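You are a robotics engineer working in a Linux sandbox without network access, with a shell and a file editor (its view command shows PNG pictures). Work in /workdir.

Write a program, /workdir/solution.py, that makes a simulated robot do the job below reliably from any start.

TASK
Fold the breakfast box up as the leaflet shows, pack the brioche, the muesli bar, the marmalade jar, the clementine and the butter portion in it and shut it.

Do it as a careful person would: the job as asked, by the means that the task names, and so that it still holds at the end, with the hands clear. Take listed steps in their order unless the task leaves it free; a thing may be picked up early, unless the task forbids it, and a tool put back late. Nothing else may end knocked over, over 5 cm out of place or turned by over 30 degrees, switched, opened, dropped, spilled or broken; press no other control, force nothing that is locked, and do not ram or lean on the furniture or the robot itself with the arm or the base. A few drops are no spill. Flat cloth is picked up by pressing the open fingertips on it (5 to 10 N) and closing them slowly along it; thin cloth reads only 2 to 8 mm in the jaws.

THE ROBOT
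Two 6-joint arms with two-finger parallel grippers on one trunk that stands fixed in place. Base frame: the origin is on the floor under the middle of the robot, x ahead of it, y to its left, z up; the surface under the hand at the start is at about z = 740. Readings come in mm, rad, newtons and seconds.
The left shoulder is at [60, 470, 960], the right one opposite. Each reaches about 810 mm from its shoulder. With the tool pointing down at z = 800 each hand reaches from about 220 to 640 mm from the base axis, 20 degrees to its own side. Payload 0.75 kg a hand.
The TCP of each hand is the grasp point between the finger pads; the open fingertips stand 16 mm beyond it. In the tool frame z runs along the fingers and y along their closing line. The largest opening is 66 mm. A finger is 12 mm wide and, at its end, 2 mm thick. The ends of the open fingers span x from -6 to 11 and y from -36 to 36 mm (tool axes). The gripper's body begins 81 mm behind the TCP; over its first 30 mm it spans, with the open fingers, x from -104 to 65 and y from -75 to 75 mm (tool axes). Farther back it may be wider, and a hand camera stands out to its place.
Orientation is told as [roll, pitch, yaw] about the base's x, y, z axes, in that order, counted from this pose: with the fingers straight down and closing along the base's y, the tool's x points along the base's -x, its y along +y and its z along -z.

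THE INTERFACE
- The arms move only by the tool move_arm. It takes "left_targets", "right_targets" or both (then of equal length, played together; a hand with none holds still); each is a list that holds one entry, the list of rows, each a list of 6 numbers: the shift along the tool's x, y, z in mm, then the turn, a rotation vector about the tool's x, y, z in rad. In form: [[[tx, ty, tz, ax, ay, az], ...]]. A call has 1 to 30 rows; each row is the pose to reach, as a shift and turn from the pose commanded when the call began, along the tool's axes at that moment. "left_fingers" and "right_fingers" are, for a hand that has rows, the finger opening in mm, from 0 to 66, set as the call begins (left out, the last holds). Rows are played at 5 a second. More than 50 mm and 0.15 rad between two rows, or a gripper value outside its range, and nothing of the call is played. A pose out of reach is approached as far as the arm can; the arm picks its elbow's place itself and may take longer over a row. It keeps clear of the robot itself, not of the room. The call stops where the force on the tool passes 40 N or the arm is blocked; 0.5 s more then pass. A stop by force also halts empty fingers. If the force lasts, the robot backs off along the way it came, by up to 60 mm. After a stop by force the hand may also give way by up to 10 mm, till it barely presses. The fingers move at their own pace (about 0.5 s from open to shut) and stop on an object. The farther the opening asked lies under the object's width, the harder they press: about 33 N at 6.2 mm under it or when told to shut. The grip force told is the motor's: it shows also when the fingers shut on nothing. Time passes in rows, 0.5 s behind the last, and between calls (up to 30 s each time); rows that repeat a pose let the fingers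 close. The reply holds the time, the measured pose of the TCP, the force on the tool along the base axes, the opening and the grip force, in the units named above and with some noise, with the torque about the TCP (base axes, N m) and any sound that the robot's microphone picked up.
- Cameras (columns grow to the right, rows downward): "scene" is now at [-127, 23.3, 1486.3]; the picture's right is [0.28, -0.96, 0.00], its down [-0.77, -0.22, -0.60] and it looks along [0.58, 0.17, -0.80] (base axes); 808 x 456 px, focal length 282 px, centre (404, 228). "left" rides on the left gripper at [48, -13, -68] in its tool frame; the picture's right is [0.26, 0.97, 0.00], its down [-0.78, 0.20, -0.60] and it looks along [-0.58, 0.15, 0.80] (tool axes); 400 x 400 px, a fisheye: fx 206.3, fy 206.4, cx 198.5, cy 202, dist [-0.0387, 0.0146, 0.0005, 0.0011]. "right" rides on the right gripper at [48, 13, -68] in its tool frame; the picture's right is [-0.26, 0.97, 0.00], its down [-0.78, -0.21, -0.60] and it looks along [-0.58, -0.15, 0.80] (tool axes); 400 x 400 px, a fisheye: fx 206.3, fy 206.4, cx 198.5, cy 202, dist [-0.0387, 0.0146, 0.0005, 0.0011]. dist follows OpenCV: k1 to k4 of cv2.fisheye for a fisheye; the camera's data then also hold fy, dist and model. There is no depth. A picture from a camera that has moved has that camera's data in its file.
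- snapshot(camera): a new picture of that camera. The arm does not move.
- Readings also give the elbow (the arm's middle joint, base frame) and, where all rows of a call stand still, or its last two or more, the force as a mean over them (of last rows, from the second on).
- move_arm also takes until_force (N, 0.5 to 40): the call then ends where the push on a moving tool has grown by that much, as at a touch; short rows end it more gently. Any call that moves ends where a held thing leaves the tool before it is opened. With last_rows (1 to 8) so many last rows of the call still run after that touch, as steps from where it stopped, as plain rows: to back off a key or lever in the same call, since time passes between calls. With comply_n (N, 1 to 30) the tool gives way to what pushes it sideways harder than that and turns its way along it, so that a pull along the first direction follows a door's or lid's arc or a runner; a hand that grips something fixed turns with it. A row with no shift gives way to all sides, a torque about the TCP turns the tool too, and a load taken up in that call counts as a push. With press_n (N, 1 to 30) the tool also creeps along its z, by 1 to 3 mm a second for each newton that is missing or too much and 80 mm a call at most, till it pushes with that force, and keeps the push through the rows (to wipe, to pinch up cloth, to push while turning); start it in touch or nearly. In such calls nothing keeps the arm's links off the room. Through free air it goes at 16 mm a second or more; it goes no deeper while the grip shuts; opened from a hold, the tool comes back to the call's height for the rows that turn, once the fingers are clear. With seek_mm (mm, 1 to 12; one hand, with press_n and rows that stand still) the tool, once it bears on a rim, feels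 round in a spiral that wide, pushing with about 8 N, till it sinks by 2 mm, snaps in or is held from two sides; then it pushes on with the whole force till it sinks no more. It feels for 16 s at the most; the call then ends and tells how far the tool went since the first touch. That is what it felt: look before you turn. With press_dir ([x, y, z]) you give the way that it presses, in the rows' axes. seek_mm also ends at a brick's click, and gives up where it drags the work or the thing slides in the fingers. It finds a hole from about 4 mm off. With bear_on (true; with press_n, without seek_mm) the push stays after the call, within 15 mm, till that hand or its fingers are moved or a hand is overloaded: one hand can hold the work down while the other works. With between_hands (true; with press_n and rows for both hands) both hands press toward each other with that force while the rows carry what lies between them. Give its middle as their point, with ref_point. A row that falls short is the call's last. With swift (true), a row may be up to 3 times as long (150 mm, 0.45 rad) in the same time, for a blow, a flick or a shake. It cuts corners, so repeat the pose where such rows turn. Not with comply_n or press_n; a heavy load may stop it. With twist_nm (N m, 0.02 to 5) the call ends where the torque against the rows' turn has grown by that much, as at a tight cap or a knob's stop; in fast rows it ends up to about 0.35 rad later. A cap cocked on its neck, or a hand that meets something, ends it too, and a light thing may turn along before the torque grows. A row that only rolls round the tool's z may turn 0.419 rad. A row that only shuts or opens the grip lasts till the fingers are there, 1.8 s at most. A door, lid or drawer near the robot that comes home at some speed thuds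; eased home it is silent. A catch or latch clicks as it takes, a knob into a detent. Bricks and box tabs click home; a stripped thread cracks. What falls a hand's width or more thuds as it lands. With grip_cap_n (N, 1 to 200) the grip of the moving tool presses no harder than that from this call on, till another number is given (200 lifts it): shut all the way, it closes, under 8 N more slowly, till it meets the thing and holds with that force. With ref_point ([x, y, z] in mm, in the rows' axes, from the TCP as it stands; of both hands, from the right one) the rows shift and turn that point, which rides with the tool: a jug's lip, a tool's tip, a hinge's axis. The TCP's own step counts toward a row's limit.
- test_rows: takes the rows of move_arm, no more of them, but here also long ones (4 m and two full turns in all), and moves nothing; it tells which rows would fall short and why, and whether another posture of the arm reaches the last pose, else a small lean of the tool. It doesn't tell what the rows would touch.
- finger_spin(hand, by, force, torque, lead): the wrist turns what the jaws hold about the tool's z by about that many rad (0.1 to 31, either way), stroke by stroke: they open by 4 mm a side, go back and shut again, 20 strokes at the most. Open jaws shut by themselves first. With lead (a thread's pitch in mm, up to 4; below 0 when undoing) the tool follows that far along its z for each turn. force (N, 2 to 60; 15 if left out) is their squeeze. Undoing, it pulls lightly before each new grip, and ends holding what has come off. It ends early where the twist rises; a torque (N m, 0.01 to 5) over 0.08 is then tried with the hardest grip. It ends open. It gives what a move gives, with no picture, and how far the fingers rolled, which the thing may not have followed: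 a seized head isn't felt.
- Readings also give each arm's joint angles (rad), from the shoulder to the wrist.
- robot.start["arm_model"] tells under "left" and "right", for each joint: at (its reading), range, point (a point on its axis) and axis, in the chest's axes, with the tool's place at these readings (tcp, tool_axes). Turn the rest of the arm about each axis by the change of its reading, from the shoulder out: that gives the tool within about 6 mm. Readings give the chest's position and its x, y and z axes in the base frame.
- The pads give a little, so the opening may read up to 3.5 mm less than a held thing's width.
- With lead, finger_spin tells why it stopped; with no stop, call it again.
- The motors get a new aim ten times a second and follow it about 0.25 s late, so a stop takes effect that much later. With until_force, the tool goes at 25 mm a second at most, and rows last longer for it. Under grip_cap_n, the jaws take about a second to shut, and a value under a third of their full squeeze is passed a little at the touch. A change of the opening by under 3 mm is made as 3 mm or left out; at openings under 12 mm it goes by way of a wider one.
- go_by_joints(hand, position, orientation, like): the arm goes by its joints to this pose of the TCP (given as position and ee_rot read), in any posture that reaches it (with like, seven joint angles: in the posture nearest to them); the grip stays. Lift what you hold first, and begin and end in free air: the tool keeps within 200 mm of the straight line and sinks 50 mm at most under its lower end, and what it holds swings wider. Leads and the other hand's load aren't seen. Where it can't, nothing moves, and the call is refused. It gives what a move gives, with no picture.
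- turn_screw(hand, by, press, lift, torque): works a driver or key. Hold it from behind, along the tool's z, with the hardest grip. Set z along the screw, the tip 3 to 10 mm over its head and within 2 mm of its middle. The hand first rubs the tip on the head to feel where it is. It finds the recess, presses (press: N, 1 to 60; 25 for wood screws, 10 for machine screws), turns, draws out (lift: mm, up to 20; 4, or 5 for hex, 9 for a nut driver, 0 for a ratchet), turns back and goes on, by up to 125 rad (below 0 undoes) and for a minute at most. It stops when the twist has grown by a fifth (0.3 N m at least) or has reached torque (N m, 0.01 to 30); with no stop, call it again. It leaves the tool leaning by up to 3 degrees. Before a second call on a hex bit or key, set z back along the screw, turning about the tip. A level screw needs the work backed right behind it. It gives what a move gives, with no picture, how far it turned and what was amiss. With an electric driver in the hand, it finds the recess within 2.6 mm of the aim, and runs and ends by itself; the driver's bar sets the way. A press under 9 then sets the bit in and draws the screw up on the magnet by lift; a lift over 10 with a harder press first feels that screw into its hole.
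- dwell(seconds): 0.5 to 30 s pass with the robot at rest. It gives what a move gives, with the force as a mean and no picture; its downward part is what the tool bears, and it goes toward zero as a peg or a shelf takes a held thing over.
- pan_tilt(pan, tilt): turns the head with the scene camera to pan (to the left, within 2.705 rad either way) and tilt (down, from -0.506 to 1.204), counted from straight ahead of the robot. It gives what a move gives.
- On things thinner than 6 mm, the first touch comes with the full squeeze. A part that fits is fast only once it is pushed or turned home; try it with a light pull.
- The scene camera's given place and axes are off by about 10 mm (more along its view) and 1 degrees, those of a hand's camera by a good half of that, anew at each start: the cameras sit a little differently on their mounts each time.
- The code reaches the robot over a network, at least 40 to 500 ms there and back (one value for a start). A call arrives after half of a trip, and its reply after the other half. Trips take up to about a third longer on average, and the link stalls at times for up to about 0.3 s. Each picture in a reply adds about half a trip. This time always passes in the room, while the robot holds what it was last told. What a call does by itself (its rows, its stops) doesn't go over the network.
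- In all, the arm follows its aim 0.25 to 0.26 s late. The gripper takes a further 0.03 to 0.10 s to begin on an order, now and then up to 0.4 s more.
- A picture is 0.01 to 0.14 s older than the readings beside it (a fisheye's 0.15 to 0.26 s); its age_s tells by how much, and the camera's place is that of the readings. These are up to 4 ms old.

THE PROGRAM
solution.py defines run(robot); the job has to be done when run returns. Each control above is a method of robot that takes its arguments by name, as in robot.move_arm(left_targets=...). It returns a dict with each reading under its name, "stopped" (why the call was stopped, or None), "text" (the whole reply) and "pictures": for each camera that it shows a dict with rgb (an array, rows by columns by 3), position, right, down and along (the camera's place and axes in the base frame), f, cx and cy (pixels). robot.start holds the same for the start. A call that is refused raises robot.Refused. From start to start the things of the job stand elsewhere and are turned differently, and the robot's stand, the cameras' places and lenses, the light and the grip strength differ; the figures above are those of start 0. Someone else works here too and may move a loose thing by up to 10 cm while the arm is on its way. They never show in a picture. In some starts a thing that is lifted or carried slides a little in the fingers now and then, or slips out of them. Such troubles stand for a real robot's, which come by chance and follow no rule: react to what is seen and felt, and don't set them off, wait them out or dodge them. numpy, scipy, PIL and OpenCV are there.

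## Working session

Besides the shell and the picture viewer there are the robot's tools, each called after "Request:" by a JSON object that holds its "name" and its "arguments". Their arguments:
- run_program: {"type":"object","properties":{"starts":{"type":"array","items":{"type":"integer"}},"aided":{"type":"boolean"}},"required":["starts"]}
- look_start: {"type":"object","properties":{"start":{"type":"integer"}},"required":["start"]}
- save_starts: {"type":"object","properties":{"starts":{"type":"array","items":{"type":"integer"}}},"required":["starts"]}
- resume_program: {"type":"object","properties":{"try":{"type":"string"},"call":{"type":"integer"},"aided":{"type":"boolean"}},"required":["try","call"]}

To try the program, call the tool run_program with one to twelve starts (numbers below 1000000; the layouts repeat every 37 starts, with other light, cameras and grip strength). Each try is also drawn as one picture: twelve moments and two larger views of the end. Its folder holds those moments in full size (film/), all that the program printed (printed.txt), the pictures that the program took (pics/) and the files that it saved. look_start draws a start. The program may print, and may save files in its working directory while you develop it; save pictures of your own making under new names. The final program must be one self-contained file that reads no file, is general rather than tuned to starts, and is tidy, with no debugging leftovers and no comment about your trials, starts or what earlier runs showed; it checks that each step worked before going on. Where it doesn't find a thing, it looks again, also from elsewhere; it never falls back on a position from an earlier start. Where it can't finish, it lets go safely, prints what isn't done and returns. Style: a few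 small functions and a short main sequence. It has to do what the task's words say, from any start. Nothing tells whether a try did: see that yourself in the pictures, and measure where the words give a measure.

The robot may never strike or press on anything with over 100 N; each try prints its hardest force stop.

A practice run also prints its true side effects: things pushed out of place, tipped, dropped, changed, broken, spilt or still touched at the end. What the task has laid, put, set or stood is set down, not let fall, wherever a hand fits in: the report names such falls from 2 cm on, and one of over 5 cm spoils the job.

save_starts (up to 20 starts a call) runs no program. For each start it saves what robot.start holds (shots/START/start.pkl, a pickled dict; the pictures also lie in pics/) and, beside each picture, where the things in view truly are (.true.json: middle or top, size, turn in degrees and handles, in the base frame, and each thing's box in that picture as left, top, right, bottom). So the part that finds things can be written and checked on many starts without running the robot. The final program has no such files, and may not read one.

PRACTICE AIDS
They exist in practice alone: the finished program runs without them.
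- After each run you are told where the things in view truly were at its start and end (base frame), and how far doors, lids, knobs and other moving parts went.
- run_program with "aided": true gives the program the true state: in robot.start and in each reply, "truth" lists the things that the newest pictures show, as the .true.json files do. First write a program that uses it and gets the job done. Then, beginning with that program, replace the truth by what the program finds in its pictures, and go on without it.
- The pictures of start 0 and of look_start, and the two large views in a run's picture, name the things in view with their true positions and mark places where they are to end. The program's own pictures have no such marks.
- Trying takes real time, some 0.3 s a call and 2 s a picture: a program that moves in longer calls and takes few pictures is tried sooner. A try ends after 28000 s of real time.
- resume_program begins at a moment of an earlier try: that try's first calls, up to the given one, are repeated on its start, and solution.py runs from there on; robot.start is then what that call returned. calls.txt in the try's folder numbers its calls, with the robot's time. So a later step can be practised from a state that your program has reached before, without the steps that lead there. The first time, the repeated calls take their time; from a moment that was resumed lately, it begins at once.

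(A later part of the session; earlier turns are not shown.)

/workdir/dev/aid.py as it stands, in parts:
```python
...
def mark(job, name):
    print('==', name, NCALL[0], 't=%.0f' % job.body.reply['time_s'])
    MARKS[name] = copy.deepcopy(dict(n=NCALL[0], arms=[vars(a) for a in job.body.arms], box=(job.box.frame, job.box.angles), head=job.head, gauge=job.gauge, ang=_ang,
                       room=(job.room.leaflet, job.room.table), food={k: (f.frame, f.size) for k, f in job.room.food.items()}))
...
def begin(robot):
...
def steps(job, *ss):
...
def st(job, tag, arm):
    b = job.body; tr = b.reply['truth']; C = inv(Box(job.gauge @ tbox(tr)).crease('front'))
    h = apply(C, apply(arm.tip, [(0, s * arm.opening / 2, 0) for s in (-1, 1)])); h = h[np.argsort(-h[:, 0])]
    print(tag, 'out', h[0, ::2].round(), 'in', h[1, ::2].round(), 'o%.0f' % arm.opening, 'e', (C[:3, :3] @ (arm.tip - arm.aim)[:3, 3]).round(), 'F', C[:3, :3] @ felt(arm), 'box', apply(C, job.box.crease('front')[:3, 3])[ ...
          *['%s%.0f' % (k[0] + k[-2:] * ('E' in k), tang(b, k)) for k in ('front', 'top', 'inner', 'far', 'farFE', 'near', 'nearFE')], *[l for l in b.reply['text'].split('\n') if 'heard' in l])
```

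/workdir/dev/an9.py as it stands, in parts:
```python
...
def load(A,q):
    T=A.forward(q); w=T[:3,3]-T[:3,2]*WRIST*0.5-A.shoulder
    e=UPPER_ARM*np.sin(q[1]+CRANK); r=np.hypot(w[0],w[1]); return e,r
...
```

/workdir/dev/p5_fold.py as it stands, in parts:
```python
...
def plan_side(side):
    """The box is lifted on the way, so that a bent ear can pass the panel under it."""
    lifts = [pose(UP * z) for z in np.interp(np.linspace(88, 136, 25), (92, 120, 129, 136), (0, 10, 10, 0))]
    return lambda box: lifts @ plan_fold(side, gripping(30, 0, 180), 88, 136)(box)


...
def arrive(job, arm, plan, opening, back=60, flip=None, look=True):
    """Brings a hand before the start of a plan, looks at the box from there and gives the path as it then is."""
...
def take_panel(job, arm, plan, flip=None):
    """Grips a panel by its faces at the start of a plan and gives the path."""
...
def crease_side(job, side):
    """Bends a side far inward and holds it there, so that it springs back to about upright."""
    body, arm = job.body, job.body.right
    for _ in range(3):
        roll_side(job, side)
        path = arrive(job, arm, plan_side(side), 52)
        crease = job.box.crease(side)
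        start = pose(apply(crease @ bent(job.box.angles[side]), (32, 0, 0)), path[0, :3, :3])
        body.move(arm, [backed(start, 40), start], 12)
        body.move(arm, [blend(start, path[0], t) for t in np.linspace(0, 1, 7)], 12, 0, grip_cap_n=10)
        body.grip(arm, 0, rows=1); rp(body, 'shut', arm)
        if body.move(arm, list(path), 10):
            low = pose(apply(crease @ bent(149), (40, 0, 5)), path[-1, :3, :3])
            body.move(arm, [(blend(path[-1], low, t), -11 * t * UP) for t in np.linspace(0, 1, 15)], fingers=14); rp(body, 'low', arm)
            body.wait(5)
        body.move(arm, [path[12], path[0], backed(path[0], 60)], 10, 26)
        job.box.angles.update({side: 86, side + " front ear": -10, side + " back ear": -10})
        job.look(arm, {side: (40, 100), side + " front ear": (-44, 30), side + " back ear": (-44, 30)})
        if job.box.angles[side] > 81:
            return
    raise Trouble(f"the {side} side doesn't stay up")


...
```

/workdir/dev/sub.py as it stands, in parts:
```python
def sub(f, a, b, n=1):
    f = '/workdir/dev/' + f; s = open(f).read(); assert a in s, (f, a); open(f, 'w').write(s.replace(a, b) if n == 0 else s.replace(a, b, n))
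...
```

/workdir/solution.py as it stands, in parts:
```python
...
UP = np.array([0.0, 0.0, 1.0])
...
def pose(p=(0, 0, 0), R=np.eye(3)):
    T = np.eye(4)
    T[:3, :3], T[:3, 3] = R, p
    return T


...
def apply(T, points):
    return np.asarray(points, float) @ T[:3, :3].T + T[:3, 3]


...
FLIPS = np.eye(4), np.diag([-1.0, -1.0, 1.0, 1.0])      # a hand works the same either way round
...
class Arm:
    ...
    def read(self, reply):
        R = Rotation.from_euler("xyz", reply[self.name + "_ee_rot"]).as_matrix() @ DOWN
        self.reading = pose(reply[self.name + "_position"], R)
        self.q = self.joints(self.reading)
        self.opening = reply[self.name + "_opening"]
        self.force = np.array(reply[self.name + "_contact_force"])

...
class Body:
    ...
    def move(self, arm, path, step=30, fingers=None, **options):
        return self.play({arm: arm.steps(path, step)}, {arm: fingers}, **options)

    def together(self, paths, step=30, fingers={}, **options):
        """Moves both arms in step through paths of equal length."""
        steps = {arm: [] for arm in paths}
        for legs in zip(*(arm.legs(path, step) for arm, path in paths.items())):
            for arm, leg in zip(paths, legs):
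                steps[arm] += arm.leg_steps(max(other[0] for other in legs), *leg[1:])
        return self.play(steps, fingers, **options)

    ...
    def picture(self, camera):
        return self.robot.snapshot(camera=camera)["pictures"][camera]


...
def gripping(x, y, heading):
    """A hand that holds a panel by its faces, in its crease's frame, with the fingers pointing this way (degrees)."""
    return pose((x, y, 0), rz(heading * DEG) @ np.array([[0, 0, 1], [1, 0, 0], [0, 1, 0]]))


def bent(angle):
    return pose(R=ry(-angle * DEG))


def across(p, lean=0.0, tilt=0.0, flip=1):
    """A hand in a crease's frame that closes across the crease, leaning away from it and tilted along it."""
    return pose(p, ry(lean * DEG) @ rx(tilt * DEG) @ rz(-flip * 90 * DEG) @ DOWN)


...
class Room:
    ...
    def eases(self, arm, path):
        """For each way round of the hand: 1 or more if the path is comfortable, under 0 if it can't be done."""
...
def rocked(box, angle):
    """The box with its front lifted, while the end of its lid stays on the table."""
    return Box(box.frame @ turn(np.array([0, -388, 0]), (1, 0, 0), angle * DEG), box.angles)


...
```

```bash
cd /workdir && cat dev/p6_front.py dev/p7_lid.py dev/p8_job.py dev/dbg.py dev/aid.py; cat mk res last; cat dev/e48.py dev/e46.py dev/e50.py
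```

```text
# ---------------------------------------------------------------- the front wall

def rocked(box, angle):
    """The box with its front lifted, while the end of its lid stays on the table."""
    return Box(box.frame @ turn(np.array([0, -388, 0]), (1, 0, 0), angle * DEG), box.angles)


def ploughing(box, angle):
    """The left hand and its force where one fingertip has turned the inner wall this far from flat."""
    over = max(0, angle - 90)
    if over:
        p = (-3, 0, 58) + apply(bent(90 + over / 2), (6.9, 0, 0)) + apply(bent(angle), (37, 0, -1.5))
        force = (-np.interp(over, (0, 18, 90, 126), (2.5, 5, 3, 1.5)), 0, -np.interp(over, (0, 60, 126), (0, 5, 8)))
    else:
        p, force = apply(bent(angle), (103, 0, -1.5)), 2.5 * bent(max(angle, 45))[:3, 2]
    lean = np.interp(angle, (24, 90, 180, 216), (46, 42, 18, 4))
    hand = across(p + (0, 50, 0), lean, -np.interp(lean, (0, 15, 30, 45), (38, 33, 22, 5)))
    crease = box.crease("front")
    return crease @ hand @ pose((0, 31 * (angle > 80), 0)), crease[:3, :3] @ force


def plan_plough(box):
    return np.array([ploughing(box, angle)[0] for angle in range(24, 217, 6)])


def plan_steady(box):
    """The right hand rocks the box by its near side, sets it down and holds that side upright."""
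    return np.array([rocked(box, rock).crease("near") @ bent(lean) @ gripping(38, 65, 195)
                     for rock, lean in ((0, box.angles["near"]), (8, 72), (1, 76), (0, 91))])


def plan_press(box):
    """The right fingertips come down on the ridge of the doubled wall."""
    return np.array([box.crease("front") @ across((-6, -75, z), -5) @ pose(R=rz(90 * DEG)) for z in (80, 63)])


def roll_front(job):
    """Raises the front wall, rolls the inner wall over the ears and takes both between the left fingers."""
    body, left, right = job.body, job.body.left, job.body.right
    steady = take_panel(job, right, plan_steady)
    body.move(right, steady[1:2], 10)
    flip = FLIPS[np.argmax(job.room.eases(left, plan_plough(job.box)))]
    body.move(left, arrive(job, left, plan_plough, 0, 50, flip, look=False)[:1], 10)
    body.move(right, steady[2:3], 6)
    for angles, opening in ((range(24, 79, 6), 0), (range(84, 217, 6), 62)):
        pushes = [(T @ flip, force) for T, force in (ploughing(job.box, a) for a in angles)]
        holds = [(steady[3], -7 * UP - force * (1, 1, 0)) for _, force in pushes]
        body.together({left: pushes, right: holds}, 5, {left: opening}); rp(body, 'roll', left)
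    R = job.box.crease("front")[:3, :3]
    body.move(left, [(pose(R @ (3, 0, -1) * t) @ pushes[-1][0], R @ (-2, 0, -12)) for t in np.linspace(0, 1, 9)],
              fingers=0, grip_cap_n=7); rp(body, 'closing', left)
    return flip


def latch_front(job, flip):
    body, left, right = job.body, job.body.left, job.body.right
    let_go(job, right)
    path = take_panel(job, right, plan_fold("far", gripping(38, -10, 180), None, 96))
    body.move(right, [(T, -6 * UP) for T in path[4::4]]); rp(body, 'far', left)
    hold = job.box.crease("front") @ across((-3.5, 50, 24), 2, -38) @ flip
    for cap in (10, 14, 20, 200):
        body.move(left, [(blend(left.aim, hold, 0.5), -4 * UP)] * 6, 5, 0, grip_cap_n=cap); rp(body, cap, left)
    body.move(right, turning(job.box, "far", inv(job.box.crease("far") @ bent(96)) @ path[-1], (90, 84)))
    let_go(job, right)
    path = arrive(job, right, plan_press, 9, 25)
    body.move(right, path[:1], 5, free=True)
    push = job.box.crease("front")[:3, :3] @ (-0.05, 0, -1)
    body.move(right, [path[1], (path[1], 15 * push)], 4); rp(body, 'press', right)
    body.grip(left, 0, 5, 6); rp(body, 'soft', left)
    body.move(right, [(path[1], force * push) for force in np.linspace(18, 30, 10)]); rp(body, 30, right)
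    ridge = pose(left.tip[:3, 3] * (1, 1, 0) + (0, 0, TABLE + 65), hold[:3, :3])
    body.move(left, [raised(ridge, -40)] * 3 + [raised(ridge, 15)], 10, 20, grip_cap_n=200); rp(body, 'out', left)
    body.grip(left, 0)
    body.move(left, [ridge] + [(ridge, -18 * UP)] * 20, 5); rp(body, 'both', left)
    body.together({left: [ridge, backed(ridge, 60)], right: [path[1], backed(path[1], 60)]}, 15)
    job.box.angles.update({"front": 90, "top": 84, "inner": 96, "far": 89, "near": 89, "far front ear": 90, "near front ear": 90})
    body.retire(left)
    job.look(right)


def fold_front(job):
    left, right = job.body.left, job.body.right
    place_box(job, [(left, plan_plough), (right, plan_steady), (right, plan_press)], side_handles("far", "near"))
    latch_front(job, roll_front(job))


# ---------------------------------------------------------------- the back wall and the lid

def plan_hold_front(y, heading):
    return plan_hold("front", pose((0, 0, 3.5)) @ gripping(30, y, heading))


def plan_tip_back(box):
    """The tray is tipped onto its back wall, which the table keeps flat."""
    crease, hand = box.crease("back"), plan_hold_front(0, 180)(box)[0]
    return np.array([crease @ bent(-a) @ inv(crease) @ hand for a in np.linspace(0, 92, 20)])


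def plan_wing(wing, heading=105):
    x = outward(wing)[0]
    return plan_fold(wing, gripping(37, -54 * x, heading * x), None, 172)


def plan_flap(box):
    """The lid is lowered while its flap is bent, so that the hand can follow."""
    stages = np.linspace((box.angles["back"], box.angles["flap"]), (28, 135), 25)
    return np.array([box.folded({"back": back}).crease("flap") @ bent(a) @ gripping(30, 0, 160) for back, a in stages])


FRONT_HANDLES = {plan_hold_front(0, heading): take_panel for heading in (180, 205)}
FRONT_HOLDS = [plan_hold_front(20, heading) for heading in (205, 218)]


def raise_back(job):
    body, arm = job.body, job.body.right
    tasks = [(arm, plan) for plan in (plan_wing("far wing"), plan_wing("near wing"), plan_flap)]
    tasks = [(arm, lambda box, plan=plan: plan(box.folded({"back": 30}))) for arm, plan in tasks]
    place_box(job, [(body.left, *FRONT_HOLDS), (arm, plan_tip_back)] + tasks, FRONT_HANDLES)
    path = take_panel(job, arm, plan_tip_back)
    body.move(arm, [(T, -UP * max(0, i - 13)) for i, T in enumerate(path)], 20); rp(body, 'tipped', arm)
    body.wait(15)
    body.move(arm, list(path[::-1]), 20)
    job.box.angles["back"] = 30
    let_go(job, arm, 40)
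    job.look(arm, {"back": (0, 60)})


def hold_front(job):
    left = job.body.left
    job.body.retire(job.body.right)
    hold = take_panel(job, left, job.room.easiest(job.box, left, *FRONT_HOLDS))[0]
    job.body.move(left, [(hold, -8 * UP)])


def fold_lid_edges(job):
    body, left, right = job.body, job.body.left, job.body.right
    hold_front(job)
    for name, seconds, rest, back in (("far wing", 8, 89, 13), ("near wing", 8, 89, 13), ("flap", 5, 79, 14)):
        plans = [plan_flap] if name == "flap" else [plan_wing(name, heading) for heading in (105, 98)]
        path = take_panel(job, right, job.room.easiest(job.box, right, *plans))
        body.move(right, list(path), 20); rp(body, 'over', right)
        body.wait(seconds)
        body.move(right, list(path[back:][::-1]), 20)
        job.box.angles[name] = rest
        let_go(job, right)
        job.look(right, {"back": (10, 60), name: (40, 110)})
    let_go(job, left, 40)
    body.retire(left)


def pushing_lid(box, angle):
    """The right hand and its force where it has turned the lid this far from flat."""
    back, reach = min(angle, 90), np.interp(angle, (30, 90, 110, 125, 150), (150, 110, 60, 60, 120))
    p = apply(bent(back), (58, 0, 0)) + apply(bent(angle), (reach, 0, -1.5))
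    force = np.interp(angle, (30, 90, 110), (0, 2, 4)) * bent(angle)[:3, 2]
    crease = box.crease("back")
    return crease @ across(p, np.interp(angle, (30, 90, 150), (82, 45, 0))), crease[:3, :3] @ force


def plan_shut(box):
    return np.array([pushing_lid(box, angle)[0] for angle in range(25, 181, 5)])


def plan_tuck(box):
    """The left fingertips stop the tray, rise before the flap, push it in and go down with it."""
    return np.array([box.crease("front") @ across((x, 0, z), 58) @ pose(R=rz(90 * DEG))
                     for x, z in ((4, 45), (30, 55), (30, 118), (-29, 114), (-18, 74))])


def shut_lid(job):
    body, left, right = job.body, job.body.left, job.body.right
    body.retire(right)
    tuck = arrive(job, left, plan_tuck, 20)
    body.move(left, tuck[:1], 10)
    flip = FLIPS[np.argmax(job.room.eases(right, plan_shut(job.box)))]
    arrive(job, right, plan_shut, 0, flip=flip, look=False)

    def pushes(*angles):
        return [(T @ flip, force) for T, force in (pushing_lid(job.box, angle) for angle in angles)]
    body.move(right, pushes(*range(25, 154, 4)), 12); rp(body, 'pushed', right); job.look(left)
    body.move(left, tuck[1:4], 8); rp(body, 'tuck', left)
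    body.together({left: tuck[4:], right: pushes(167)}, 4); rp(body, 'down', left)
    body.move(left, [backed(tuck[4], 60)], 10)
    home = pushes(180)[0][0]
    body.move(right, pushes(172, 177) + [(home, -8 * UP)] * 8, 4); rp(body, 'home', right)
    body.move(right, [home, raised(home, 80)], 10)
    job.box.angles.update(back=90, lid=91, flap=89)
    job.look(left)


# ---------------------------------------------------------------- the job

def outlooks(arm, target):
    """Varied poses of a hand, well above the table, from which its camera sees the target."""
    way = (target - arm.shoulder)[:2]
    far = np.clip(np.linalg.norm(way) - 30, 420, 610)
    for radius, swing, height, tilt, roll in ((280, 0, 290, (far - 400) / 7, 0), (far - 40, 14, 200, 20, -85),
                                              (far, 0, 110, 25, -20), (far - 40, -12, 200, 20, 60), (far, 0, 230, 45, 145)):
        p = arm.shoulder[:2] + radius * rz(swing * DEG)[:2, :2] @ unit(way)
        yield reaching(arm, (min(p[0], 460), p[1], TABLE + height), tilt) @ pose(R=rz(-roll * DEG))


class Job:
    """The robot and what it knows of the room and the box."""

    def __init__(self, robot):
        self.body, self.room, self.box, self.head = Body(robot), None, None, None

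    def view(self, arm=None):
        if arm is None:
            return View(self.body.picture("scene"), self.head)
        self.body.wait(0.5)
        return View(self.body.picture(arm.name), arm.forward(arm.q + arm.offsets) @ arm.mount)

    def look(self, arm, ranges={}):
        self.box = track(self.box, [self.view(arm), self.view()], ranges)

    def survey(self):
        body = self.body
        body.play({arm: arm.swing([drawn_up(arm.goal), drawn_up(np.eye(6)[0] * 0.15)]) for arm in body.arms}, free=True)
        for pan in (-0.1, -0.5, 0.3):
            body.robot.pan_tilt(pan=pan, tilt=0.85)
            body.wait(0.5)
            scene = self.view()
            blank, clearness = find_blank(scene)
            if clearness > 0.12:
                break
        else:
            raise Trouble("the blank is not to be seen")
        shots = {arm: [] for arm in body.arms}
        for arm in body.arms:
            for T in outlooks(arm, apply(blank, (0, 40, 0))):
                body.play({arm: arm.swing([arm.joints_for(T)])}, {arm: 66}, True)
                shots[arm].append((self.view(arm), arm.q, arm.opening))
            body.retire(arm)
        self.box, counts = calibrate(scene, blank, shots); self.shots = shots; self.scene = scene
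        self.head, self.room = scene.frame, Room(find_leaflet(scene), find_table(scene))

# ---- debugging aids
import pickle, json
np.set_printoptions(suppress=True, precision=1, linewidth=200)
SHORT = {'left side':'far','right side':'near','left front ear':'farFE','right front ear':'nearFE','left back ear':'farBE','right back ear':'nearBE','front wall':'front','wall top':'top','inner wall':'inner','back wall':'back','lid':'lid','left lid wing':'farW','right lid wing':'nearW','lid flap':'flap'}
def tbox(truth):
    t = [t for t in truth if t['name'] == 'breakfast box'][0]
    B = pose((t['centre'][0], t['centre'][1], 740), rz((t['yaw'] - 180) * DEG))
    H = {SHORT[x['name'][14:]]: x for x in truth if x['name'][14:] in SHORT}
    P = [((0, 0), t['centre'])] + [(FLAT[k], x['centre']) for k, x in H.items() if k in FLAT and x['centre'][2] < 746]
    if len(P) > 2:
        f = lambda d: np.r_[np.concatenate([(apply(B @ pose((d[0], d[1], 0), rz(d[2] * DEG)), (*p, 0)) - c)[:2] for p, c in P]), d[2]]
        d = least_squares(f, np.zeros(3), loss='cauchy').x
        B = B @ pose((d[0], d[1], 0), rz(d[2] * DEG))
    return B
FLAT = dict(far=(130.5, 0), near=(-130.5, 0), front=(0, 125.6), back=(0, -125.6), lid=(0, -246.1), flap=(0, -362.7))
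def tang(b, k): return ([t['now'] for t in b.reply['truth'] if SHORT.get(t['name'][14:]) == k] + [np.nan])[0]
_seen = {}
def tstate(truth):
    o = ''
    for t in truth or []:
        n = t['name'][14:]
        if t['name'] == 'breakfast box': o += f"box{[int(c) for c in t['centre']]} {(t['yaw'])%360-180:.0f} t{t['tilt']} "
        if n in SHORT and abs(t['now'] - _seen.get(n, 0)) > 1.5: _seen[n] = t['now']; o += f"{SHORT[n]}={t['now']:.0f} "
    return o
def say(b, tag, arm, B):
    r = b.reply; x = [l for l in r['text'].split('\n') if not l.startswith(('left_', 'right_', 'chest', 'head', 'time_s', 'left joints', 'right joints', 'stops so'))]
    print(f"{tag:8s} tip{apply(inv(B), arm.tip[:3, 3])} aim{apply(inv(B), arm.aim[:3, 3])} F{(B[:3,:3].T @ arm.force).round(0)} o{arm.opening} g{r[arm.name + '_finger_force']} | {tstate(r.get('truth'))}", *x)
def felt(a):
    e = a.joints(a.told) - a.q - a.lead(a.goal); w = 1 / np.array([3, 20, 10, 4, 4, 4])
    A = np.array([a.strain_for(a.q, f) for f in np.eye(3)]).T
    return np.linalg.lstsq(A * w[:, None], e * w, rcond=None)[0]
OFFS = {12: ([-33.8, -2.0, -6.0, 65.3, 43.7, -36.2], [-6.7, -14.1, 17.2, 44.0, -31.2, -35.6]), 26: ([11.8,12.7,-10.5,-54.2,12.2,-47.0], [-7.0,1.6,-10.9,19.2,18.9,-8.0])}
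def setup(robot, n):
    b = Body(Counting(robot)); b.left.offsets, b.right.offsets = np.array(OFFS[n]) / 1000
    return b, b.left, b.right
_play = Body.play
def _play2(self, *a, **k):
    ok = _play(self, *a, **k)
    if not ok: print('  !!', *[l[:160] for l in self.reply['text'].split('\n') if 'reach' in l or 'stopped' in l])
    return ok
Body.play = _play2
LONG = dict(farFE='far front ear', nearFE='near front ear', farBE='far back ear', nearBE='near back ear', farW='far wing', nearW='near wing')
_ang = {}; _last = [None]
def truebox(b, look=None):
    tr = b.robot.snapshot(camera=look)['truth'] if look else b.reply['truth']
    _last[0] = tr
    for t in tr:
        k = SHORT.get(t['name'][14:])
        if k: _ang[LONG.get(k, k)] = t['now']
    return Box(tbox(tr), {**dict.fromkeys(PANELS, 0.0), **_ang})
def rp(b, tag, arm):
    e = arm.tip[:3, 3] - arm.aim[:3, 3]
    snd = [l for l in b.reply['text'].split('\n') if 'heard' in l]
    print(tag, f"e{e.round().astype(int)} F{arm.force.round().astype(int)} o{arm.opening:.0f}", tstate(b.reply.get('truth')), *snd)
NCALL = [0]
class Counting:
    def __init__(s, r): s.r = r
    def __getattr__(s, k):
        v = getattr(s.r, k)
        if k in ('start', 'Refused'): return v
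        NCALL[0] += 1; return v

import time
SIZES = {'brioche': (115, 52, 34), 'muesli bar': (115, 33, 18), 'marmalade jar': (40, 40, 40), 'clementine': (52, 52, 38), 'butter portion': (44, 32, 16)}
class TF:
    def __init__(s, t): s.frame, s.size = pose(t['centre'], rz(t['yaw'] * DEG)), np.array(SIZES[t['name']], float)
_best = Room.best_frame
def _best2(self, box, tasks, turns):
    t = time.time(); F = _best(self, box, tasks, turns); B = Box(F, box.angles)
    print('frame', place_of(F).round(), 'foot %.1f' % self.footing(box, F[None])[0], [float(round(max(self.ease(a, p(B)) for p in ps), 1)) for a, *ps in tasks], '%.0fs' % (time.time() - t))
    return F
Room.best_frame = _best2
def adopt(arm, T, force):
    T = T @ max(FLIPS, key=lambda f: (T @ f)[:3, 0] @ arm.tip[:3, 0])
    q = arm.joints_for(T); arm.rows([(q, arm.strain_for(q, force))]); return T
import builtins, traceback, copy
LOG = []; _out = []
def logto():
    f = open('log.txt', 'w', buffering=1); globals()['print'] = lambda *a, **k: builtins.print(*a, file=f, **k)
def pack_view(v):
    return dict({k: x for k, x in v.lens.items() if k != 'rgb'}, png=cv2.imencode('.png', np.asarray(v.lens['rgb']))[1]), v.frame
def unpack_view(p): return View(dict(p[0], rgb=cv2.imdecode(p[0]['png'], 1)), p[1])
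_truths = []
def _picture(self, camera):
    r = self.robot.snapshot(camera=camera); _truths.append(r.get('truth') or []); return r['pictures'][camera]
Body.picture = _picture
def true_now(job):
    tr = list({t['name']: t for t in sum(_truths[-2:], [])}.values())
    for t in tr:
        k = SHORT.get(t['name'][14:])
        if k: _ang[LONG.get(k, k)] = t['now']
    F = job.gauge @ tbox(tr) if any(t['name'] == 'breakfast box' for t in tr) else job.box.frame
    return tr, Box(F, {**dict.fromkeys(PANELS, 0.0), **_ang})
_look = Job.look; _view = Job.view; _views = []
def _view2(self, *a, **k):
    v = _view(self, *a, **k); _views.append(v); del _views[:-2]; return v
Job.view = _view2
AIDED = [False]
def _look2(job, arm, *a, **k):
    pred = (job.box.frame, dict(job.box.angles)); _look(job, arm, *a, **k)
    if not _truths[-1]: return print('  look', NCALL[0], place_of(job.box.frame), {n: round(x) for n, x in job.box.angles.items() if abs(x - pred[1][n]) > 2})
    tr, box = true_now(job); vis = {LONG.get(SHORT[t['name'][14:]], SHORT[t['name'][14:]]) for t in tr if t['name'][14:] in SHORT}
    LOG.append(dict(n=NCALL[0], arm=arm.name, views=[pack_view(v) for v in _views], pred=pred, args=a, true=(box.frame, dict(box.angles)), got=(job.box.frame, dict(job.box.angles)), truth=tr))
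    dp = place_of(job.box.frame) - place_of(box.frame); da = {n: (round(job.box.angles[n]), round(box.angles[n])) for n in vis if abs(job.box.angles[n] - box.angles[n]) > 3}
    print('  look', NCALL[0], tstate(tr), *(['ERR', dp, da] if da or (abs(dp) > (3, 3, 1)).any() else []))
    if AIDED[0]: job.box = box
Job.look = _look2
MARKS = {}
def mark(job, name):
    print('==', name, NCALL[0], 't=%.0f' % job.body.reply['time_s'])
    MARKS[name] = copy.deepcopy(dict(n=NCALL[0], arms=[vars(a) for a in job.body.arms], box=(job.box.frame, job.box.angles), head=job.head, gauge=job.gauge, ang=_ang,
                       room=(job.room.leaflet, job.room.table), food={k: (f.frame, f.size) for k, f in job.room.food.items()}))
def restore(robot, blob):
    import base64; s = pickle.loads(base64.b64decode(blob)); job = Job(Counting(robot)); NCALL[0] = s['n']
    for a, v in zip(job.body.arms, s['arms']): vars(a).update(v); a.read(robot.start)
    job.box, job.head, job.gauge, job.room = Box(*s['box']), s['head'], s['gauge'], Room(*s['room']); _ang.update(s['ang'])
    for k, (F, size) in s['food'].items(): f = job.room.food[k] = TF(dict(centre=(0, 0, 0), yaw=0, name=k)); f.frame = F
    return job
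def begin(robot):
    logto()
    if 'STATE' in globals(): return restore(robot, STATE)
    job = Job(Counting(robot)); job.survey(); job.gauge = np.eye(4)
    job.truth0 = tr = list({t['name']: t for t in sum(_truths, [])}.values())
    if tr:
        job.gauge = job.box.frame @ inv(tbox(tr)); job.room.food = job.room.food or {t['name']: TF(t) for t in tr if t['name'] in SIZES}
        print('cal', place_of(job.box.frame) - place_of(tbox(tr)), *[(a.offsets * 1000).round() for a in job.body.arms], place_of(job.room.leaflet), place_of(job.room.table))
    return job
def steps(job, *ss):
    try:
        for step in ss: mark(job, step.__name__); step(job)
        mark(job, 'end')
    except Exception:
        print(traceback.format_exc()[-700:])
    d = dict(log=LOG, marks=MARKS, cal=[(a.offsets, a.mount) for a in job.body.arms], head=job.head, room=(job.room.leaflet, job.room.table), gauge=job.gauge)
    if hasattr(job, 'shots'): d.update(survey=[pack_view(job.scene)] + [pack_view(s[0]) for a in job.shots for s in job.shots[a]], qs=[s[1:] for a in job.shots for s in job.shots[a]], truth0=job.truth0)
    pickle.dump(d, open('log.pkl', 'wb'))
def st(job, tag, arm):
    b = job.body; tr = b.reply['truth']; C = inv(Box(job.gauge @ tbox(tr)).crease('front'))
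    h = apply(C, apply(arm.tip, [(0, s * arm.opening / 2, 0) for s in (-1, 1)])); h = h[np.argsort(-h[:, 0])]
    print(tag, 'out', h[0, ::2].round(), 'in', h[1, ::2].round(), 'o%.0f' % arm.opening, 'e', (C[:3, :3] @ (arm.tip - arm.aim)[:3, 3]).round(), 'F', C[:3, :3] @ felt(arm), 'box', apply(C, job.box.crease('front')[:3, 3])[:2].round(),
          *['%s%.0f' % (k[0] + k[-2:] * ('E' in k), tang(b, k)) for k in ('front', 'top', 'inner', 'far', 'farFE', 'near', 'nearFE')], *[l for l in b.reply['text'].split('\n') if 'heard' in l])
#!/bin/sh
cd /workdir; cat dev/p1_arm.py dev/p2_box.py dev/p3_room.py dev/p4_see.py dev/p5_fold.py dev/p6_front.py dev/p7_lid.py dev/p8_job.py dev/dbg.py dev/aid.py "$@" > solution.py
#!/usr/bin/env python
import sys, pickle, base64, subprocess
run, name, *scripts = sys.argv[1:]
s = pickle.load(open(f'/workdir/runs/{run}/log.pkl', 'rb'))['marks'][name]
subprocess.run(['/workdir/mk', *scripts])
open('/workdir/solution.py', 'a').write('\nSTATE = %r\n' % base64.b64encode(pickle.dumps(s)))
print('resume', run, 'call', s['n'])
#!/bin/sh
cd /workdir; date +%T; d=$(ls -d runs/* | tail -1); echo $d; cut -c1-${1:-200} $d/log.txt
def ploughing(box, angle):
    over = max(0, angle - 90)
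    if over:
        p = (-2, 0, 58) + apply(bent(90 + over / 2), (6.9, 0, 0)) + apply(bent(angle), (35, 0, -1.5))
        force = (-np.interp(over, (0, 18, 45, 70, 126), (1.5, 3, 2, 0.5, 0)), 0, -np.interp(over, (0, 60, 126), (0, 4, 6)))
    else:
        p, force = apply(bent(angle), (101, 0, -1.5)), 1.5 * bent(max(angle, 45))[:3, 2]
    lean = np.interp(angle, (24, 90, 180, 216), (46, 42, 18, 4))
    hand = across(p + (0, 50, 0), lean, -np.interp(lean, (0, 15, 30, 45), (38, 33, 22, 5)))
    crease = box.crease("front")
    return crease @ hand @ pose((0, 31 * (angle > 80), 0)), crease[:3, :3] @ force
def roll(job):
    body, left, right = job.body, job.body.left, job.body.right
    steady = plan_steady(job.box); steady = steady @ max(FLIPS, key=lambda f: (steady[2] @ f)[:3, 0] @ right.tip[:3, 0])
    flip = FLIPS[np.argmax(job.room.eases(left, plan_plough(job.box)))]
    for angles, opening in [(range(24, 79, 6), 0)] + [(range(a, a + 11, 6), 62) for a in range(84, 217, 12)]:
        pushes = [(T @ flip, force) for T, force in (ploughing(job.box, min(a, 216)) for a in angles)]
        holds = [(steady[3], -7 * UP - force * (1, 1, 0)) for _, force in pushes]
        body.together({left: pushes, right: holds}, 5, {left: opening})
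        if angles[0] in (24,): body.picture('scene')
        st(job, angles[-1], left)
    R = job.box.crease("front")[:3, :3]; mark(job, 'rolled')
    body.move(left, [(pose(R @ (3, 0, -1) * t) @ pushes[-1][0], R @ (-2, 0, -12)) for t in np.linspace(0, 1, 9)],
              fingers=0, grip_cap_n=7); st(job, 'closing', left)
def run(robot):
    steps(begin(robot), roll)
def run(robot):
    job = begin(robot)
    def place_front(job):
        left, right = job.body.left, job.body.right
        place_box(job, [(left, plan_plough), (right, plan_steady), (right, plan_press)], side_handles("far", "near"))
    steps(job, raise_sides, fold_ears, place_front)
def run(robot):
    steps(begin(robot), raise_sides)
```

```bash
cd /workdir && cat dev/p4_see.py; cat dev/off.py dev/sub.py; ls runs | tail -30
```

```text
# ---------------------------------------------------------------- seeing

MOUNTS = {name: pose((47.8, 13.3 * s, -68), Rotation.from_matrix(
    [[-0.256 * s, -0.776, -0.5765], [0.967, -0.205 * s, -0.153 * s], [0, -0.5965, 0.8027]]).as_matrix())
    for name, s in (("left", -1), ("right", 1))}
FINGER_EDGES = (((8.8, 3.4, 13.7), (16.1, 18.9, -22.8), 14), ((-21.5, 5.5, -39.6), (-2.7, 0.4, 12.0), 18),
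                ((2.8, 0.0, 16.0), (7.0, 0.1, 16.1), 3))


class View:
    """A picture and the pose of its camera."""

    def __init__(self, picture, frame=None):
        self.lens, self.frame, self.distant = picture, frame, "dist" not in picture
        if frame is None:
            axes = np.transpose([picture["right"], picture["down"], picture["along"]])
            self.frame = pose(picture["position"], Rotation.from_matrix(axes).as_matrix())
        self.rgb = cv2.GaussianBlur(np.asarray(picture["rgb"], np.float32), (0, 0), 0.7)
        self.tone = np.log(self.rgb + 12)
        self.brown = self.tone[..., 0] - self.tone[..., 2]

    def project(self, points, frame=None):
        frame, lens = self.frame if frame is None else frame, self.lens
        c = (points - frame[:3, 3]) @ frame[:3, :3]
        scale = 1 / np.maximum(c[..., 2], 1)
        if "dist" in lens:
            r = np.hypot(c[..., 0], c[..., 1]) + 1e-9
            angle = np.arctan2(r, c[..., 2])
            scale = angle * np.polyval([*lens["dist"][::-1], 1], angle ** 2) / r
        return c[..., :2] * scale[..., None] * (lens["f"], lens.get("fy", lens["f"])) + (lens["cx"], lens["cy"])

    def profiles(self, points, outs, reach, frame=None):
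        """Lines of pixels across edges, a quarter pixel apart: their places, their colours and their directions."""
        at = self.project(points, frame)
        normals = unit(self.project(points + outs, frame) - at)
        pixels = at[:, None] + normals[:, None] * np.arange(-reach - 2, reach + 2.1, 0.25)[:, None]
        return pixels, sample(self.rgb, pixels), normals


def sample(image, pixels):
    """The values of an image at an array of pixels; 0 outside it."""
    flat = pixels.reshape(-1, 2).astype(np.float32)
    block = np.resize(flat, (len(flat) // 4096 + 1, 4096, 2))
    values = cv2.remap(image, block, None, cv2.INTER_LINEAR)
    return values.reshape(-1, *image.shape[2:])[:len(flat)].reshape(pixels.shape[:-1] + image.shape[2:])


def grid(*axes):
    return np.stack(np.meshgrid(*axes, indexing="ij"), -1).reshape(-1, len(axes)).astype(float)


def lying(places):
    """Frames on the table for places given as x, y and degrees."""
    x, y, a = np.moveaxis(np.asarray(places, float), -1, 0)
    c, s, o = np.cos(a * DEG), np.sin(a * DEG), 0 * a
    return np.moveaxis([[c, -s, o, x], [s, c, o, y], [o, o, o + 1, o + TABLE], [o, o, o, o + 1]], (0, 1), (-2, -1))


def place_of(frame):
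    return np.r_[frame[:2, 3], np.arctan2(frame[1, 0], frame[0, 0]) / DEG]


def spread(places, points):
    frames = lying(places)
    return points @ np.swapaxes(frames[:, :3, :3], 1, 2) + frames[:, None, :3, 3]


def search(score, middle, span, step, rounds=3):
    """The parameters with the best score, on ever finer grids."""
    middle, span, step = (np.array(v, float) for v in (middle, span, step))
    for _ in range(rounds):
        trials = middle + grid(*(np.arange(-n, n + 1) for n in np.round(span / step))) * step
        scores = np.concatenate([score(part) for part in np.array_split(trials, len(trials) // 2000 + 1)])
        middle, span, step = trials[scores.argmax()], np.minimum(span, step), step / 3
    return middle, scores.max()


def strongest(strength, pixels, least):
    """For each profile the pixel of its strongest edge, and whether that is a clear one."""
    best, most = strength.argmax(1), strength.max(1)
    near = np.abs(np.arange(strength.shape[1]) - best[:, None]) < 8
    weights = near * np.maximum(strength - 0.7 * most[:, None], 1e-6)
    found = (pixels[:, 8:-8] * weights[..., None]).sum(1) / weights.sum(1, keepdims=True)
    return found, (most > least) & (best > 1) & (best < strength.shape[1] - 2)


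def finger_points(opening):
    """Points on the fingers' edges in the tool's axes, and the directions of these edges."""
    lines = [(np.linspace(a, b, n) + (0, opening / 2, 0))[::s] * (1, s, 1) for s in (-1, 1) for a, b, n in FINGER_EDGES]
    return np.concatenate(lines), np.concatenate([unit(np.gradient(line, axis=0)) for line in lines])


def match_fingers(view, mount, opening, reach):
    points, along = finger_points(opening)
    pixels, colours, normals = view.profiles(points, unit(np.cross(along, points - mount[:3, 3])), reach, mount)
    grey = colours.mean(-1)
    found, clear = strongest((grey[:, 16:] - grey[:, :-16]) * (grey[:, :-16] < 110), pixels, 15)
    return points[clear], found[clear], normals[clear]


def rim_points():
    """Points along the edges of all panels: the panel's number, the point, the way out of the panel, the edge's way."""
    rows = []
    for number, (*_, outline) in enumerate(PANELS.values()):
        corners = np.c_[outline, np.full(len(outline), CARD / 2)]
        for a, b in zip(corners, np.roll(corners, 1, 0)):
            out, n = np.cross(unit(b - a), UP), int(np.linalg.norm(b - a) / 5)
            out *= np.sign(out @ (a - corners.mean(0)))
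            rows += [(number, a + (b - a) * t, out, unit(b - a)) for t in (np.arange(n) + 0.5) / max(n, 1)]
    return [np.array(column) for column in zip(*rows)]


RIM_PANEL, RIM_POINT, RIM_OUT, RIM_ALONG = rim_points()
HULLS = [ConvexHull(outline).equations for *_, outline in PANELS.values()]


def carried(frames, vectors, shift=1):
    return np.einsum("nij,nj->ni", frames[:, :3, :3], vectors) + shift * frames[:, :3, 3]


def first_hit(frames, eye, points):
    """How far along each line of sight the first panel is met, the point being at 1."""
    nearest = np.full(len(points), np.inf)
    for frame, hull in zip(frames, HULLS):
        start, rays = apply(inv(frame), eye), (points - eye) @ frame[:3, :3]
        for z in (0.3, CARD - 0.3):
            t = (z - start[2]) / (rays[:, 2] + 1e-9)
            inside = ((start[:2] + rays[:, :2] * t[:, None]) @ hull[:, :2].T + hull[:, 2]).max(1) < 0
            nearest = np.where(inside & (t > 0), np.minimum(nearest, t), nearest)
    return nearest


def contours(box, view):
    """The box's edges as a view shows them: panels, places in these, places, ways out, and which have no card behind."""
    frames, eye = box.frames(), view.frame[:3, 3]
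    own = frames[RIM_PANEL]
    outs = unit(np.cross(carried(own, RIM_POINT) - eye, carried(own, RIM_ALONG, 0)))
    outs *= np.sign((outs * carried(own, RIM_OUT, 0)).sum(1, keepdims=True))
    local = RIM_POINT + UP * CARD / 2 * np.sign((outs * own[:, :3, 2]).sum(1, keepdims=True))
    points = carried(own, local)
    distance = np.linalg.norm(points - eye, axis=1, keepdims=True)
    beside = np.concatenate([points + outs * d for d in (0.5, 4.5, 4.5 + 2 * distance / view.lens["f"])])
    depth = (first_hit(frames, eye, beside).reshape(3, -1).min(0) - 1) * distance[:, 0]
    free = depth > 20
    return RIM_PANEL[free], local[free], points[free], outs[free], np.isinf(depth[free])


def match_card(view, box, reach):
    """Finds the box's edges within so many pixels of where they should be; also gives the panels of those it misses."""
    panels, local, points, outs, outermost = contours(box, view)
    pixels, colours, normals = view.profiles(points, outs, reach)
    total, blue = colours.sum(-1), colours[..., 2]
    brown = (colours[..., 0] - blue) / (total + 10)
    fitting = np.where(outermost[:, None], brown[:, :-16] - brown[:, 16:] > 0.06, np.minimum(brown[:, :-16], brown[:, 16:]) > 0.11)
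    found, clear = strongest((blue[:, 12:-4] - blue[:, 4:-12]) * fitting * (total[:, 16:] > 120), pixels, 6)
    hidden = ((total < 230) & (brown < 0.11)).any(1)
    return panels[clear], local[clear], found[clear], normals[clear], panels[~clear & ~hidden & outermost]


def misfit(view, frame, points, found, normals):
    return ((view.project(points, frame) - found) * normals).sum(1)


def solve(errors, x, spreads, scale):
    """Robust least squares in pixels; each parameter is expected within its spread of 0."""
    for _ in range(4):
        r = errors(x)
        J = np.array([(errors(x + d) - r) * 100 for d in np.eye(len(x)) / 100]).T
        weights = 1 / (scale ** 2 + r ** 2)
        x = x - np.linalg.solve(J.T * weights @ J + np.diag(spreads ** -2.0), J.T * weights @ r + x / spreads ** 2)
    return x


def find_blank(view):
    """The frame of the flat blank in a view of the whole table, and how well it stands out."""
    *_, points, outs, _ = contours(Box(np.eye(4)), View(view.lens, pose((0, 0, 800))))
    brown = cv2.GaussianBlur(view.brown, (0, 0), 2)

    def score(places):
        inner, outer = (sample(brown, view.project(spread(places, (points + d * outs)[::6]))) for d in (-14, 14))
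        return np.clip(inner - outer, -0.3, 0.3).mean(1)
    place, best = search(score, (430, -120, 0), (250, 450, 180), (22, 22, 6))
    return lying(place), best


def find_leaflet(view):
    """The frame at the foot of the leaflet, from its ten brown drawings."""
    def on_sheet(*rows):
        return np.array([(s * 0.5, y, s * 0.866) for s, ys in rows for y in ys])
    columns = (-154, -51, 51, 154)
    drawings = on_sheet((50, (-120, -102, -84, 84, 102, 120)), (146, columns), (233, columns))
    gaps = on_sheet((50, (-185, -20, 20, 185)), (100, columns), (192, columns), (280, columns))
    brown = cv2.GaussianBlur(view.brown, (0, 0), 2)

    def score(places):
        inner, outer = (sample(brown, view.project(spread(places, points))) for points in (drawings, gaps))
        paper = np.median(outer, 1, keepdims=True)
        return np.minimum(inner - paper, 0.4).mean(1) - np.abs(outer - paper).mean(1)
    return lying(search(score, (700, -150, 0), (250, 600, 30), (20, 20, 6))[0])


def find_table(view):
    """The frame at the near right corner of the table."""
    depth, width = TABLE_SIZE
    sides = [((150, width, 0), (depth - 30, width, 0), (0, 1, 0)), ((150, 0, 0), (depth - 30, 0, 0), (0, -1, 0)),
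             ((depth, 30, 0), (depth, width - 30, 0), (1.5, 0, 0))]
    tone = cv2.GaussianBlur(view.tone, (0, 0), 1.5)

    def score(places):
        inner, outer = (sample(tone, view.project(spread(places, np.concatenate(
            [np.linspace(a, b, 16) + d * np.array(out) for a, b, out in sides])))) for d in (-14, 10))
        return np.sqrt(np.minimum(np.abs(inner - outer).max(-1), 0.4)).mean(1)
    return lying(search(score, (200, -850, 0), (170, 350, 16), (17, 14, 2))[0])


def find_mount(arm, shots):
    """Roughly how far a hand's camera sits off its place, from the fingers in its pictures."""
    def score(shifts):
        total, mount = 0, MOUNTS[arm.name]
        for view, _, opening in shots:
            points, along = finger_points(opening)
            outs = unit(np.cross(along, points - mount[:3, 3]))
            inner, outer = (sample(view.tone, view.project(points + d * outs - shifts[:, None], mount)) for d in (-1, 1))
            total = total + np.clip((outer - inner).mean(-1), -0.5, 0.6).mean(1)
        return total
    return search(score, (0, 0, 0), (15, 15, 15), (1.5, 1.5, 1.5), 2)[0]


def calibrate(scene, blank, shots):
    """Fits the blank, the head camera and each arm's joint offsets and camera to the outlines of card and fingers."""
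    given = scene.frame

    def adopt(x):
        scene.frame = given @ nudge(x[3:9])
        for arm, part in zip(shots, x[9:].reshape(-1, 12)):
            arm.offsets, mount = part[:6] / 200, MOUNTS[arm.name]
            arm.mount = pose(mount[:3, 3] + part[6:9], nudge(part[6:])[:3, :3] @ mount[:3, :3])
            for view, q, _ in shots[arm]:
                view.frame = arm.forward(q + arm.offsets) @ arm.mount
        return Box(lying(place_of(blank) + x[:3]))

    def errors(x):
        frame = adopt(x).frame
        return np.concatenate([misfit(view, None, apply(frame, local), *rest) for view, (_, local, *rest, _) in cards] +
                              [misfit(view, arm.mount, *match) for arm, view, match in fingers])

    views = [scene] + [shot[0] for arm in shots for shot in shots[arm]]
    x = np.concatenate([np.zeros(9)] + [np.r_[np.zeros(6), find_mount(arm, shots[arm]), 0, 0, 0] for arm in shots])
    spreads = np.array([20, 20, 2, 10, 10, 15, 3, 3, 3] + [4, 3, 3, 9, 9, 9, 5, 5, 5, 1.5, 1.5, 1.5] * len(shots))
    for reach in (45, 35, 25, 16, 10, 6, 4, 3, 3):
        box = adopt(x)
        cards = [(view, match_card(view, box, min(reach, 8) if view is scene else reach)) for view in views]
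        fingers = [(arm, view, match_fingers(view, arm.mount, opening, min(reach - 1, 6)))
                   for arm in shots for view, _, opening in shots[arm]]
        x = solve(errors, x, spreads, reach / 6)
    box = adopt(x)
    return box, [(np.abs(misfit(view, None, apply(box.frame, local), *rest)) < 1).sum() for view, (_, local, *rest, _) in cards]


def shift_box(box, views, span):
    """The box moved, within this span, to where its outline stands out best."""
    rims = []
    for view in views:
        *_, points, outs, outermost = contours(box, view)
        rims.append([apply(inv(box.frame), (points + d * outs)[outermost][::5]) for d in (-7, 7)])

    def score(places):
        total = 0
        for view, rim in zip(views, rims):
            inner, outer = (view.project(spread(places, points)) for points in rim)
            step = np.clip(sample(view.brown, inner) - sample(view.brown, outer), -0.3, 0.3)
            total = total + (step * (sample(view.rgb[..., 2], outer) > 70)).sum(1)
        return total
    return Box(lying(search(score, place_of(box.frame), (span, span, span / 4), (9, 9, 3), 2)[0]), box.angles)


def fit_box(box, views, doubts, reaches):
    """Fits the box's place and its doubtful creases (degrees) to its edges, sought within these reaches (mm)."""
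    def model(x):
        return Box(lying(place_of(box.frame) + x[:3]), box.angles).folded({n: box.angles[n] + d for n, d in zip(doubts, x[6:])})

    def errors(x):
        frames = model(x).frames()
        return np.concatenate([misfit(view, pose(x[3:6] * view.distant) @ view.frame, carried(frames[panels], local), found, normals)
                               / (1 + view.distant) for view, (panels, local, found, normals, _) in zip(views, matches)])

    x = np.zeros(6 + len(doubts))
    for reach in reaches:
        matches = [match_card(view, model(x), max(3, reach * (0.35 if view.distant else 1.3))) for view in views]
        x = solve(errors, x, np.array([20, 20, 5, 1, 1, 1, *doubts.values()], float), max(0.5, reach / 6))
    return model(x)


def support(box, views):
    """For each panel, how many points of its edges are seen in their place and how many are not."""
    seen, missed, frames = np.zeros(len(PANELS)), np.zeros(len(PANELS)), box.frames()
    for view in views:
        panels, local, found, normals, others = match_card(view, box, 3)
        close = np.exp(-(misfit(view, None, carried(frames[panels], local), found, normals) / 3) ** 2)
        np.add.at(seen, panels, close)
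        np.add.at(missed, others, 1)
    return seen, missed


def likeliest(boxes, views):
    """The first of these boxes, unless another fits the views clearly better."""
    return max(boxes, key=lambda box: np.subtract(*support(box, views)).sum() + 4 * (box is boxes[0]))


def track(box, views, ranges):
    """The box as a hand's and the head's views show it; ranges name creases that may be anywhere between two angles."""
    fits = []
    for span in (0, 54, 135):
        fits.append(fit_box(shift_box(box, views[1:], span), views[1:], {}, (12, 6, 3)))
        seen, missed = support(fits[-1], views[1:])
        if seen.sum() > max(150, 6 * missed.sum()):
            break
    box, doubts = likeliest(fits, views), {name: 1 for name in ("far", "near", "back") if box.angles[name] > 10}
    for name, (low, high) in ranges.items():
        box = likeliest([box] + [box.folded({name: angle}) for angle in np.arange(low, high, 4)], views)
        if low <= box.angles[name] <= high:
            doubts[name] = 10
    return fit_box(box, views, doubts, (6, 3, 2))
import sys
exec(open('solution.py').read())
s = pickle.load(open('shots/26/start.pkl', 'rb')); L, R = Arm('left', s), Arm('right', s)
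class F: pass
def mkroom(leaf, edge, foody):
    room = Room(pose((leaf, -300, 740)), pose((edge, min(-700, foody - 800), 740)))
    f = F(); f.frame, f.size = pose((420, foody + 30, 760)), np.array([400, 60, 40.]); room.food['x'] = f
    return room
ROOMS = [(690, 225, 100), (545, 225, 0), (600, 225, -40), (720, 280, -100)]
B0 = pose((400, -230, 740), rz(-10 * DEG))
def entry(run, n): return [e for e in pickle.load(open(f'runs/{run}/log.pkl', 'rb'))['log'] if e['n'] == n][0]
def overlay(view, boxes, k=2, crop=None):
    im = cv2.resize(np.asarray(view.lens['rgb']), None, fx=k, fy=k, interpolation=cv2.INTER_CUBIC)
    for b, c in zip(boxes, ((0, 255, 0), (255, 0, 0), (0, 80, 255))):
        P = (view.project(contours(b, view)[2]) + .5) * k - .5
        for p in P: cv2.circle(im, tuple(np.clip(p, -9, 5000).round().astype(int).tolist()), 1, c, -1)
    if 'dist' not in view.lens:
        x, y = np.clip(P.mean(0).astype(int) - 400, 0, np.array(im.shape[1::-1]) - 800); im = im[y:y + 800, x:x + 800]
    return im
def show(*ims): cv2.imwrite('/tmp/o.png', np.hstack(ims)[..., ::-1])
exec(open(sys.argv[1]).read()) if len(sys.argv) > 1 else exec(sys.stdin.read())
def sub(f, a, b, n=1):
    f = '/workdir/dev/' + f; s = open(f).read(); assert a in s, (f, a); open(f, 'w').write(s.replace(a, b) if n == 0 else s.replace(a, b, n))
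def swap(f, name, new):
    """Replaces a top-level function or class."""
    import re
    f = '/workdir/dev/' + f; s = open(f).read(); m = re.search(r'^(def|class) %s\b.*?(?=^\S|\Z)' % name, s[:], re.S | re.M)
    i = m.start(); j = re.compile(r'^\S', re.M).search(s, s.index('\n', i)); j = j.start() if j else len(s)
    open(f, 'w').write(s[:i] + (new.strip('\n') + ('\n\n\n' if j < len(s) else '\n') if new else '') + s[j:])
088_start16
088_start22
088_start26
088_start29
088_start3
088_start36
088_start7
089_start11
089_start16
089_start22
089_start26
089_start29
089_start7
090_start7
091_start11
091_start22
091_start26
091_start29
091_start3
091_start7
092_start7
093_start7
094_start7
095_start12
095_start26
095_start3
095_start36
095_start7
096_start36
096_start7
```

```bash
cd /workdir && cat > res <<'EOF'
#!/usr/bin/env python
import sys, pickle, base64, subprocess
args = sys.argv[1:]; scripts = [a for a in args if a.endswith('.py')]; ss = []
for a in args:
    if a in scripts: continue
    run, name = a.split(':'); s = pickle.load(open(f'/workdir/runs/{run}/log.pkl', 'rb'))['marks'][name]; ss.append(s); print('resume', run, 'call', s['n'])
subprocess.run(['/workdir/mk', *scripts])
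open('/workdir/solution.py', 'a').write('\nSTATE = %r\n' % base64.b64encode(pickle.dumps(ss)))
EOF
cat > last <<'EOF'
#!/bin/sh
cd /workdir; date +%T; for d in $(ls -d runs/* | tail -${1:-1}); do echo $d; cut -c1-${2:-200} $d/log.txt; done
EOF
python - <<'EOF'
exec(open('dev/sub.py').read())
sub('aid.py', "s = pickle.loads(base64.b64decode(blob));", "s = min(pickle.loads(base64.b64decode(blob)), key=lambda s: sum(np.abs(a['reading'][:3, 3] - robot.start[a['name'] + '_position']).sum() for a in s['arms']));")
sub('p5_fold.py', "gripping(30, 0, 180), 88, 136", "gripping(36, 0, 180), 88, 136")
sub('p5_fold.py', "(32, 0, 0)), path", "(36, 0, 0)), path")
EOF
cat > dev/e51.py <<'EOF'
NEAR = 86
def ploughing(box, angle, opening=62):
    over = max(0, angle - 90)
    if over:
        p = (-2, 0, 58) + apply(bent(90 + over / 2), (6.9, 0, 0)) + apply(bent(angle), (35, 0, -1.5))
        force = (-np.interp(over, (0, 18, 45, 70, 126), (1.5, 3, 2, 0.5, 0)), 0, -np.interp(over, (0, 60, 126), (0, 4, 7)))
    else:
        p, force = apply(bent(angle), (101, 0, -1.5)), 1.5 * bent(max(angle, 45))[:3, 2]
    lean = np.interp(angle, (24, 90, 180, 216, 250), (46, 42, 18, 4, -6))
    hand = across(p + (0, 50, 0), lean, -np.interp(lean, (0, 15, 30, 45), (38, 33, 22, 5)))
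    crease = box.crease("front")
    return crease @ hand @ pose((0, opening / 2, 0)), crease[:3, :3] @ force
def plan_plough(box):
    return np.array([ploughing(box, angle, 62 * (angle > 80))[0] for angle in range(24, 217, 6)])
def plan_steady(box):
    return np.array([rocked(box, rock).crease("near") @ bent(lean) @ gripping(38, 65, 195)
                     for rock, lean in ((0, box.angles["near"]), (8, 72), (1, 76), (0, NEAR))])
def roll(job):
    body, left, right = job.body, job.body.left, job.body.right
    steady = take_panel(job, right, plan_steady)
    body.move(right, steady[1:2], 10)
    flip = FLIPS[np.argmax(job.room.eases(left, plan_plough(job.box)))]
    body.move(left, arrive(job, left, plan_plough, 0, 50, flip, look=False)[:1], 10)
    body.move(right, steady[2:3], 6); body.picture('scene')
    for angles, opening in ((range(24, 79, 6), 0), (range(84, 169, 6), 62), (range(174, 205, 6), 50), (range(210, 229, 3), 40), (range(231, 250, 3), 28)):
        pushes = [(T @ flip, force) for T, force in (ploughing(job.box, a, opening) for a in angles)]
        holds = [(steady[3], -7 * UP - force * (1, 1, 0)) for _, force in pushes]
        body.together({left: pushes, right: holds}, 5, {left: opening})
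        st(job, angles[-1], left)
    mark(job, 'rolled')
    hold = lambda lean: job.box.crease("front") @ across((-left.opening / 2 + 1, 50, 24), lean, -38) @ flip
    body.move(left, [(hold(-6), -5 * UP)] * 5, 5, 0, grip_cap_n=10); st(job, 'cap10', left)
    body.move(left, [(hold(-6), -5 * UP)] * 3, 5, 0, grip_cap_n=200); st(job, 'full', left)
    for lean in (12, 0):
        body.move(left, [(hold(lean), -2 * UP)] * 3, 5); st(job, 'lean%d' % lean, left)
def run(robot):
    steps(begin(robot), roll)
EOF
./res 095_start12:end 091_start7:end 095_start3:end dev/e51.py
```

```text
resume 095_start12 call 257
resume 091_start7 call 247
resume 095_start3 call 248
```

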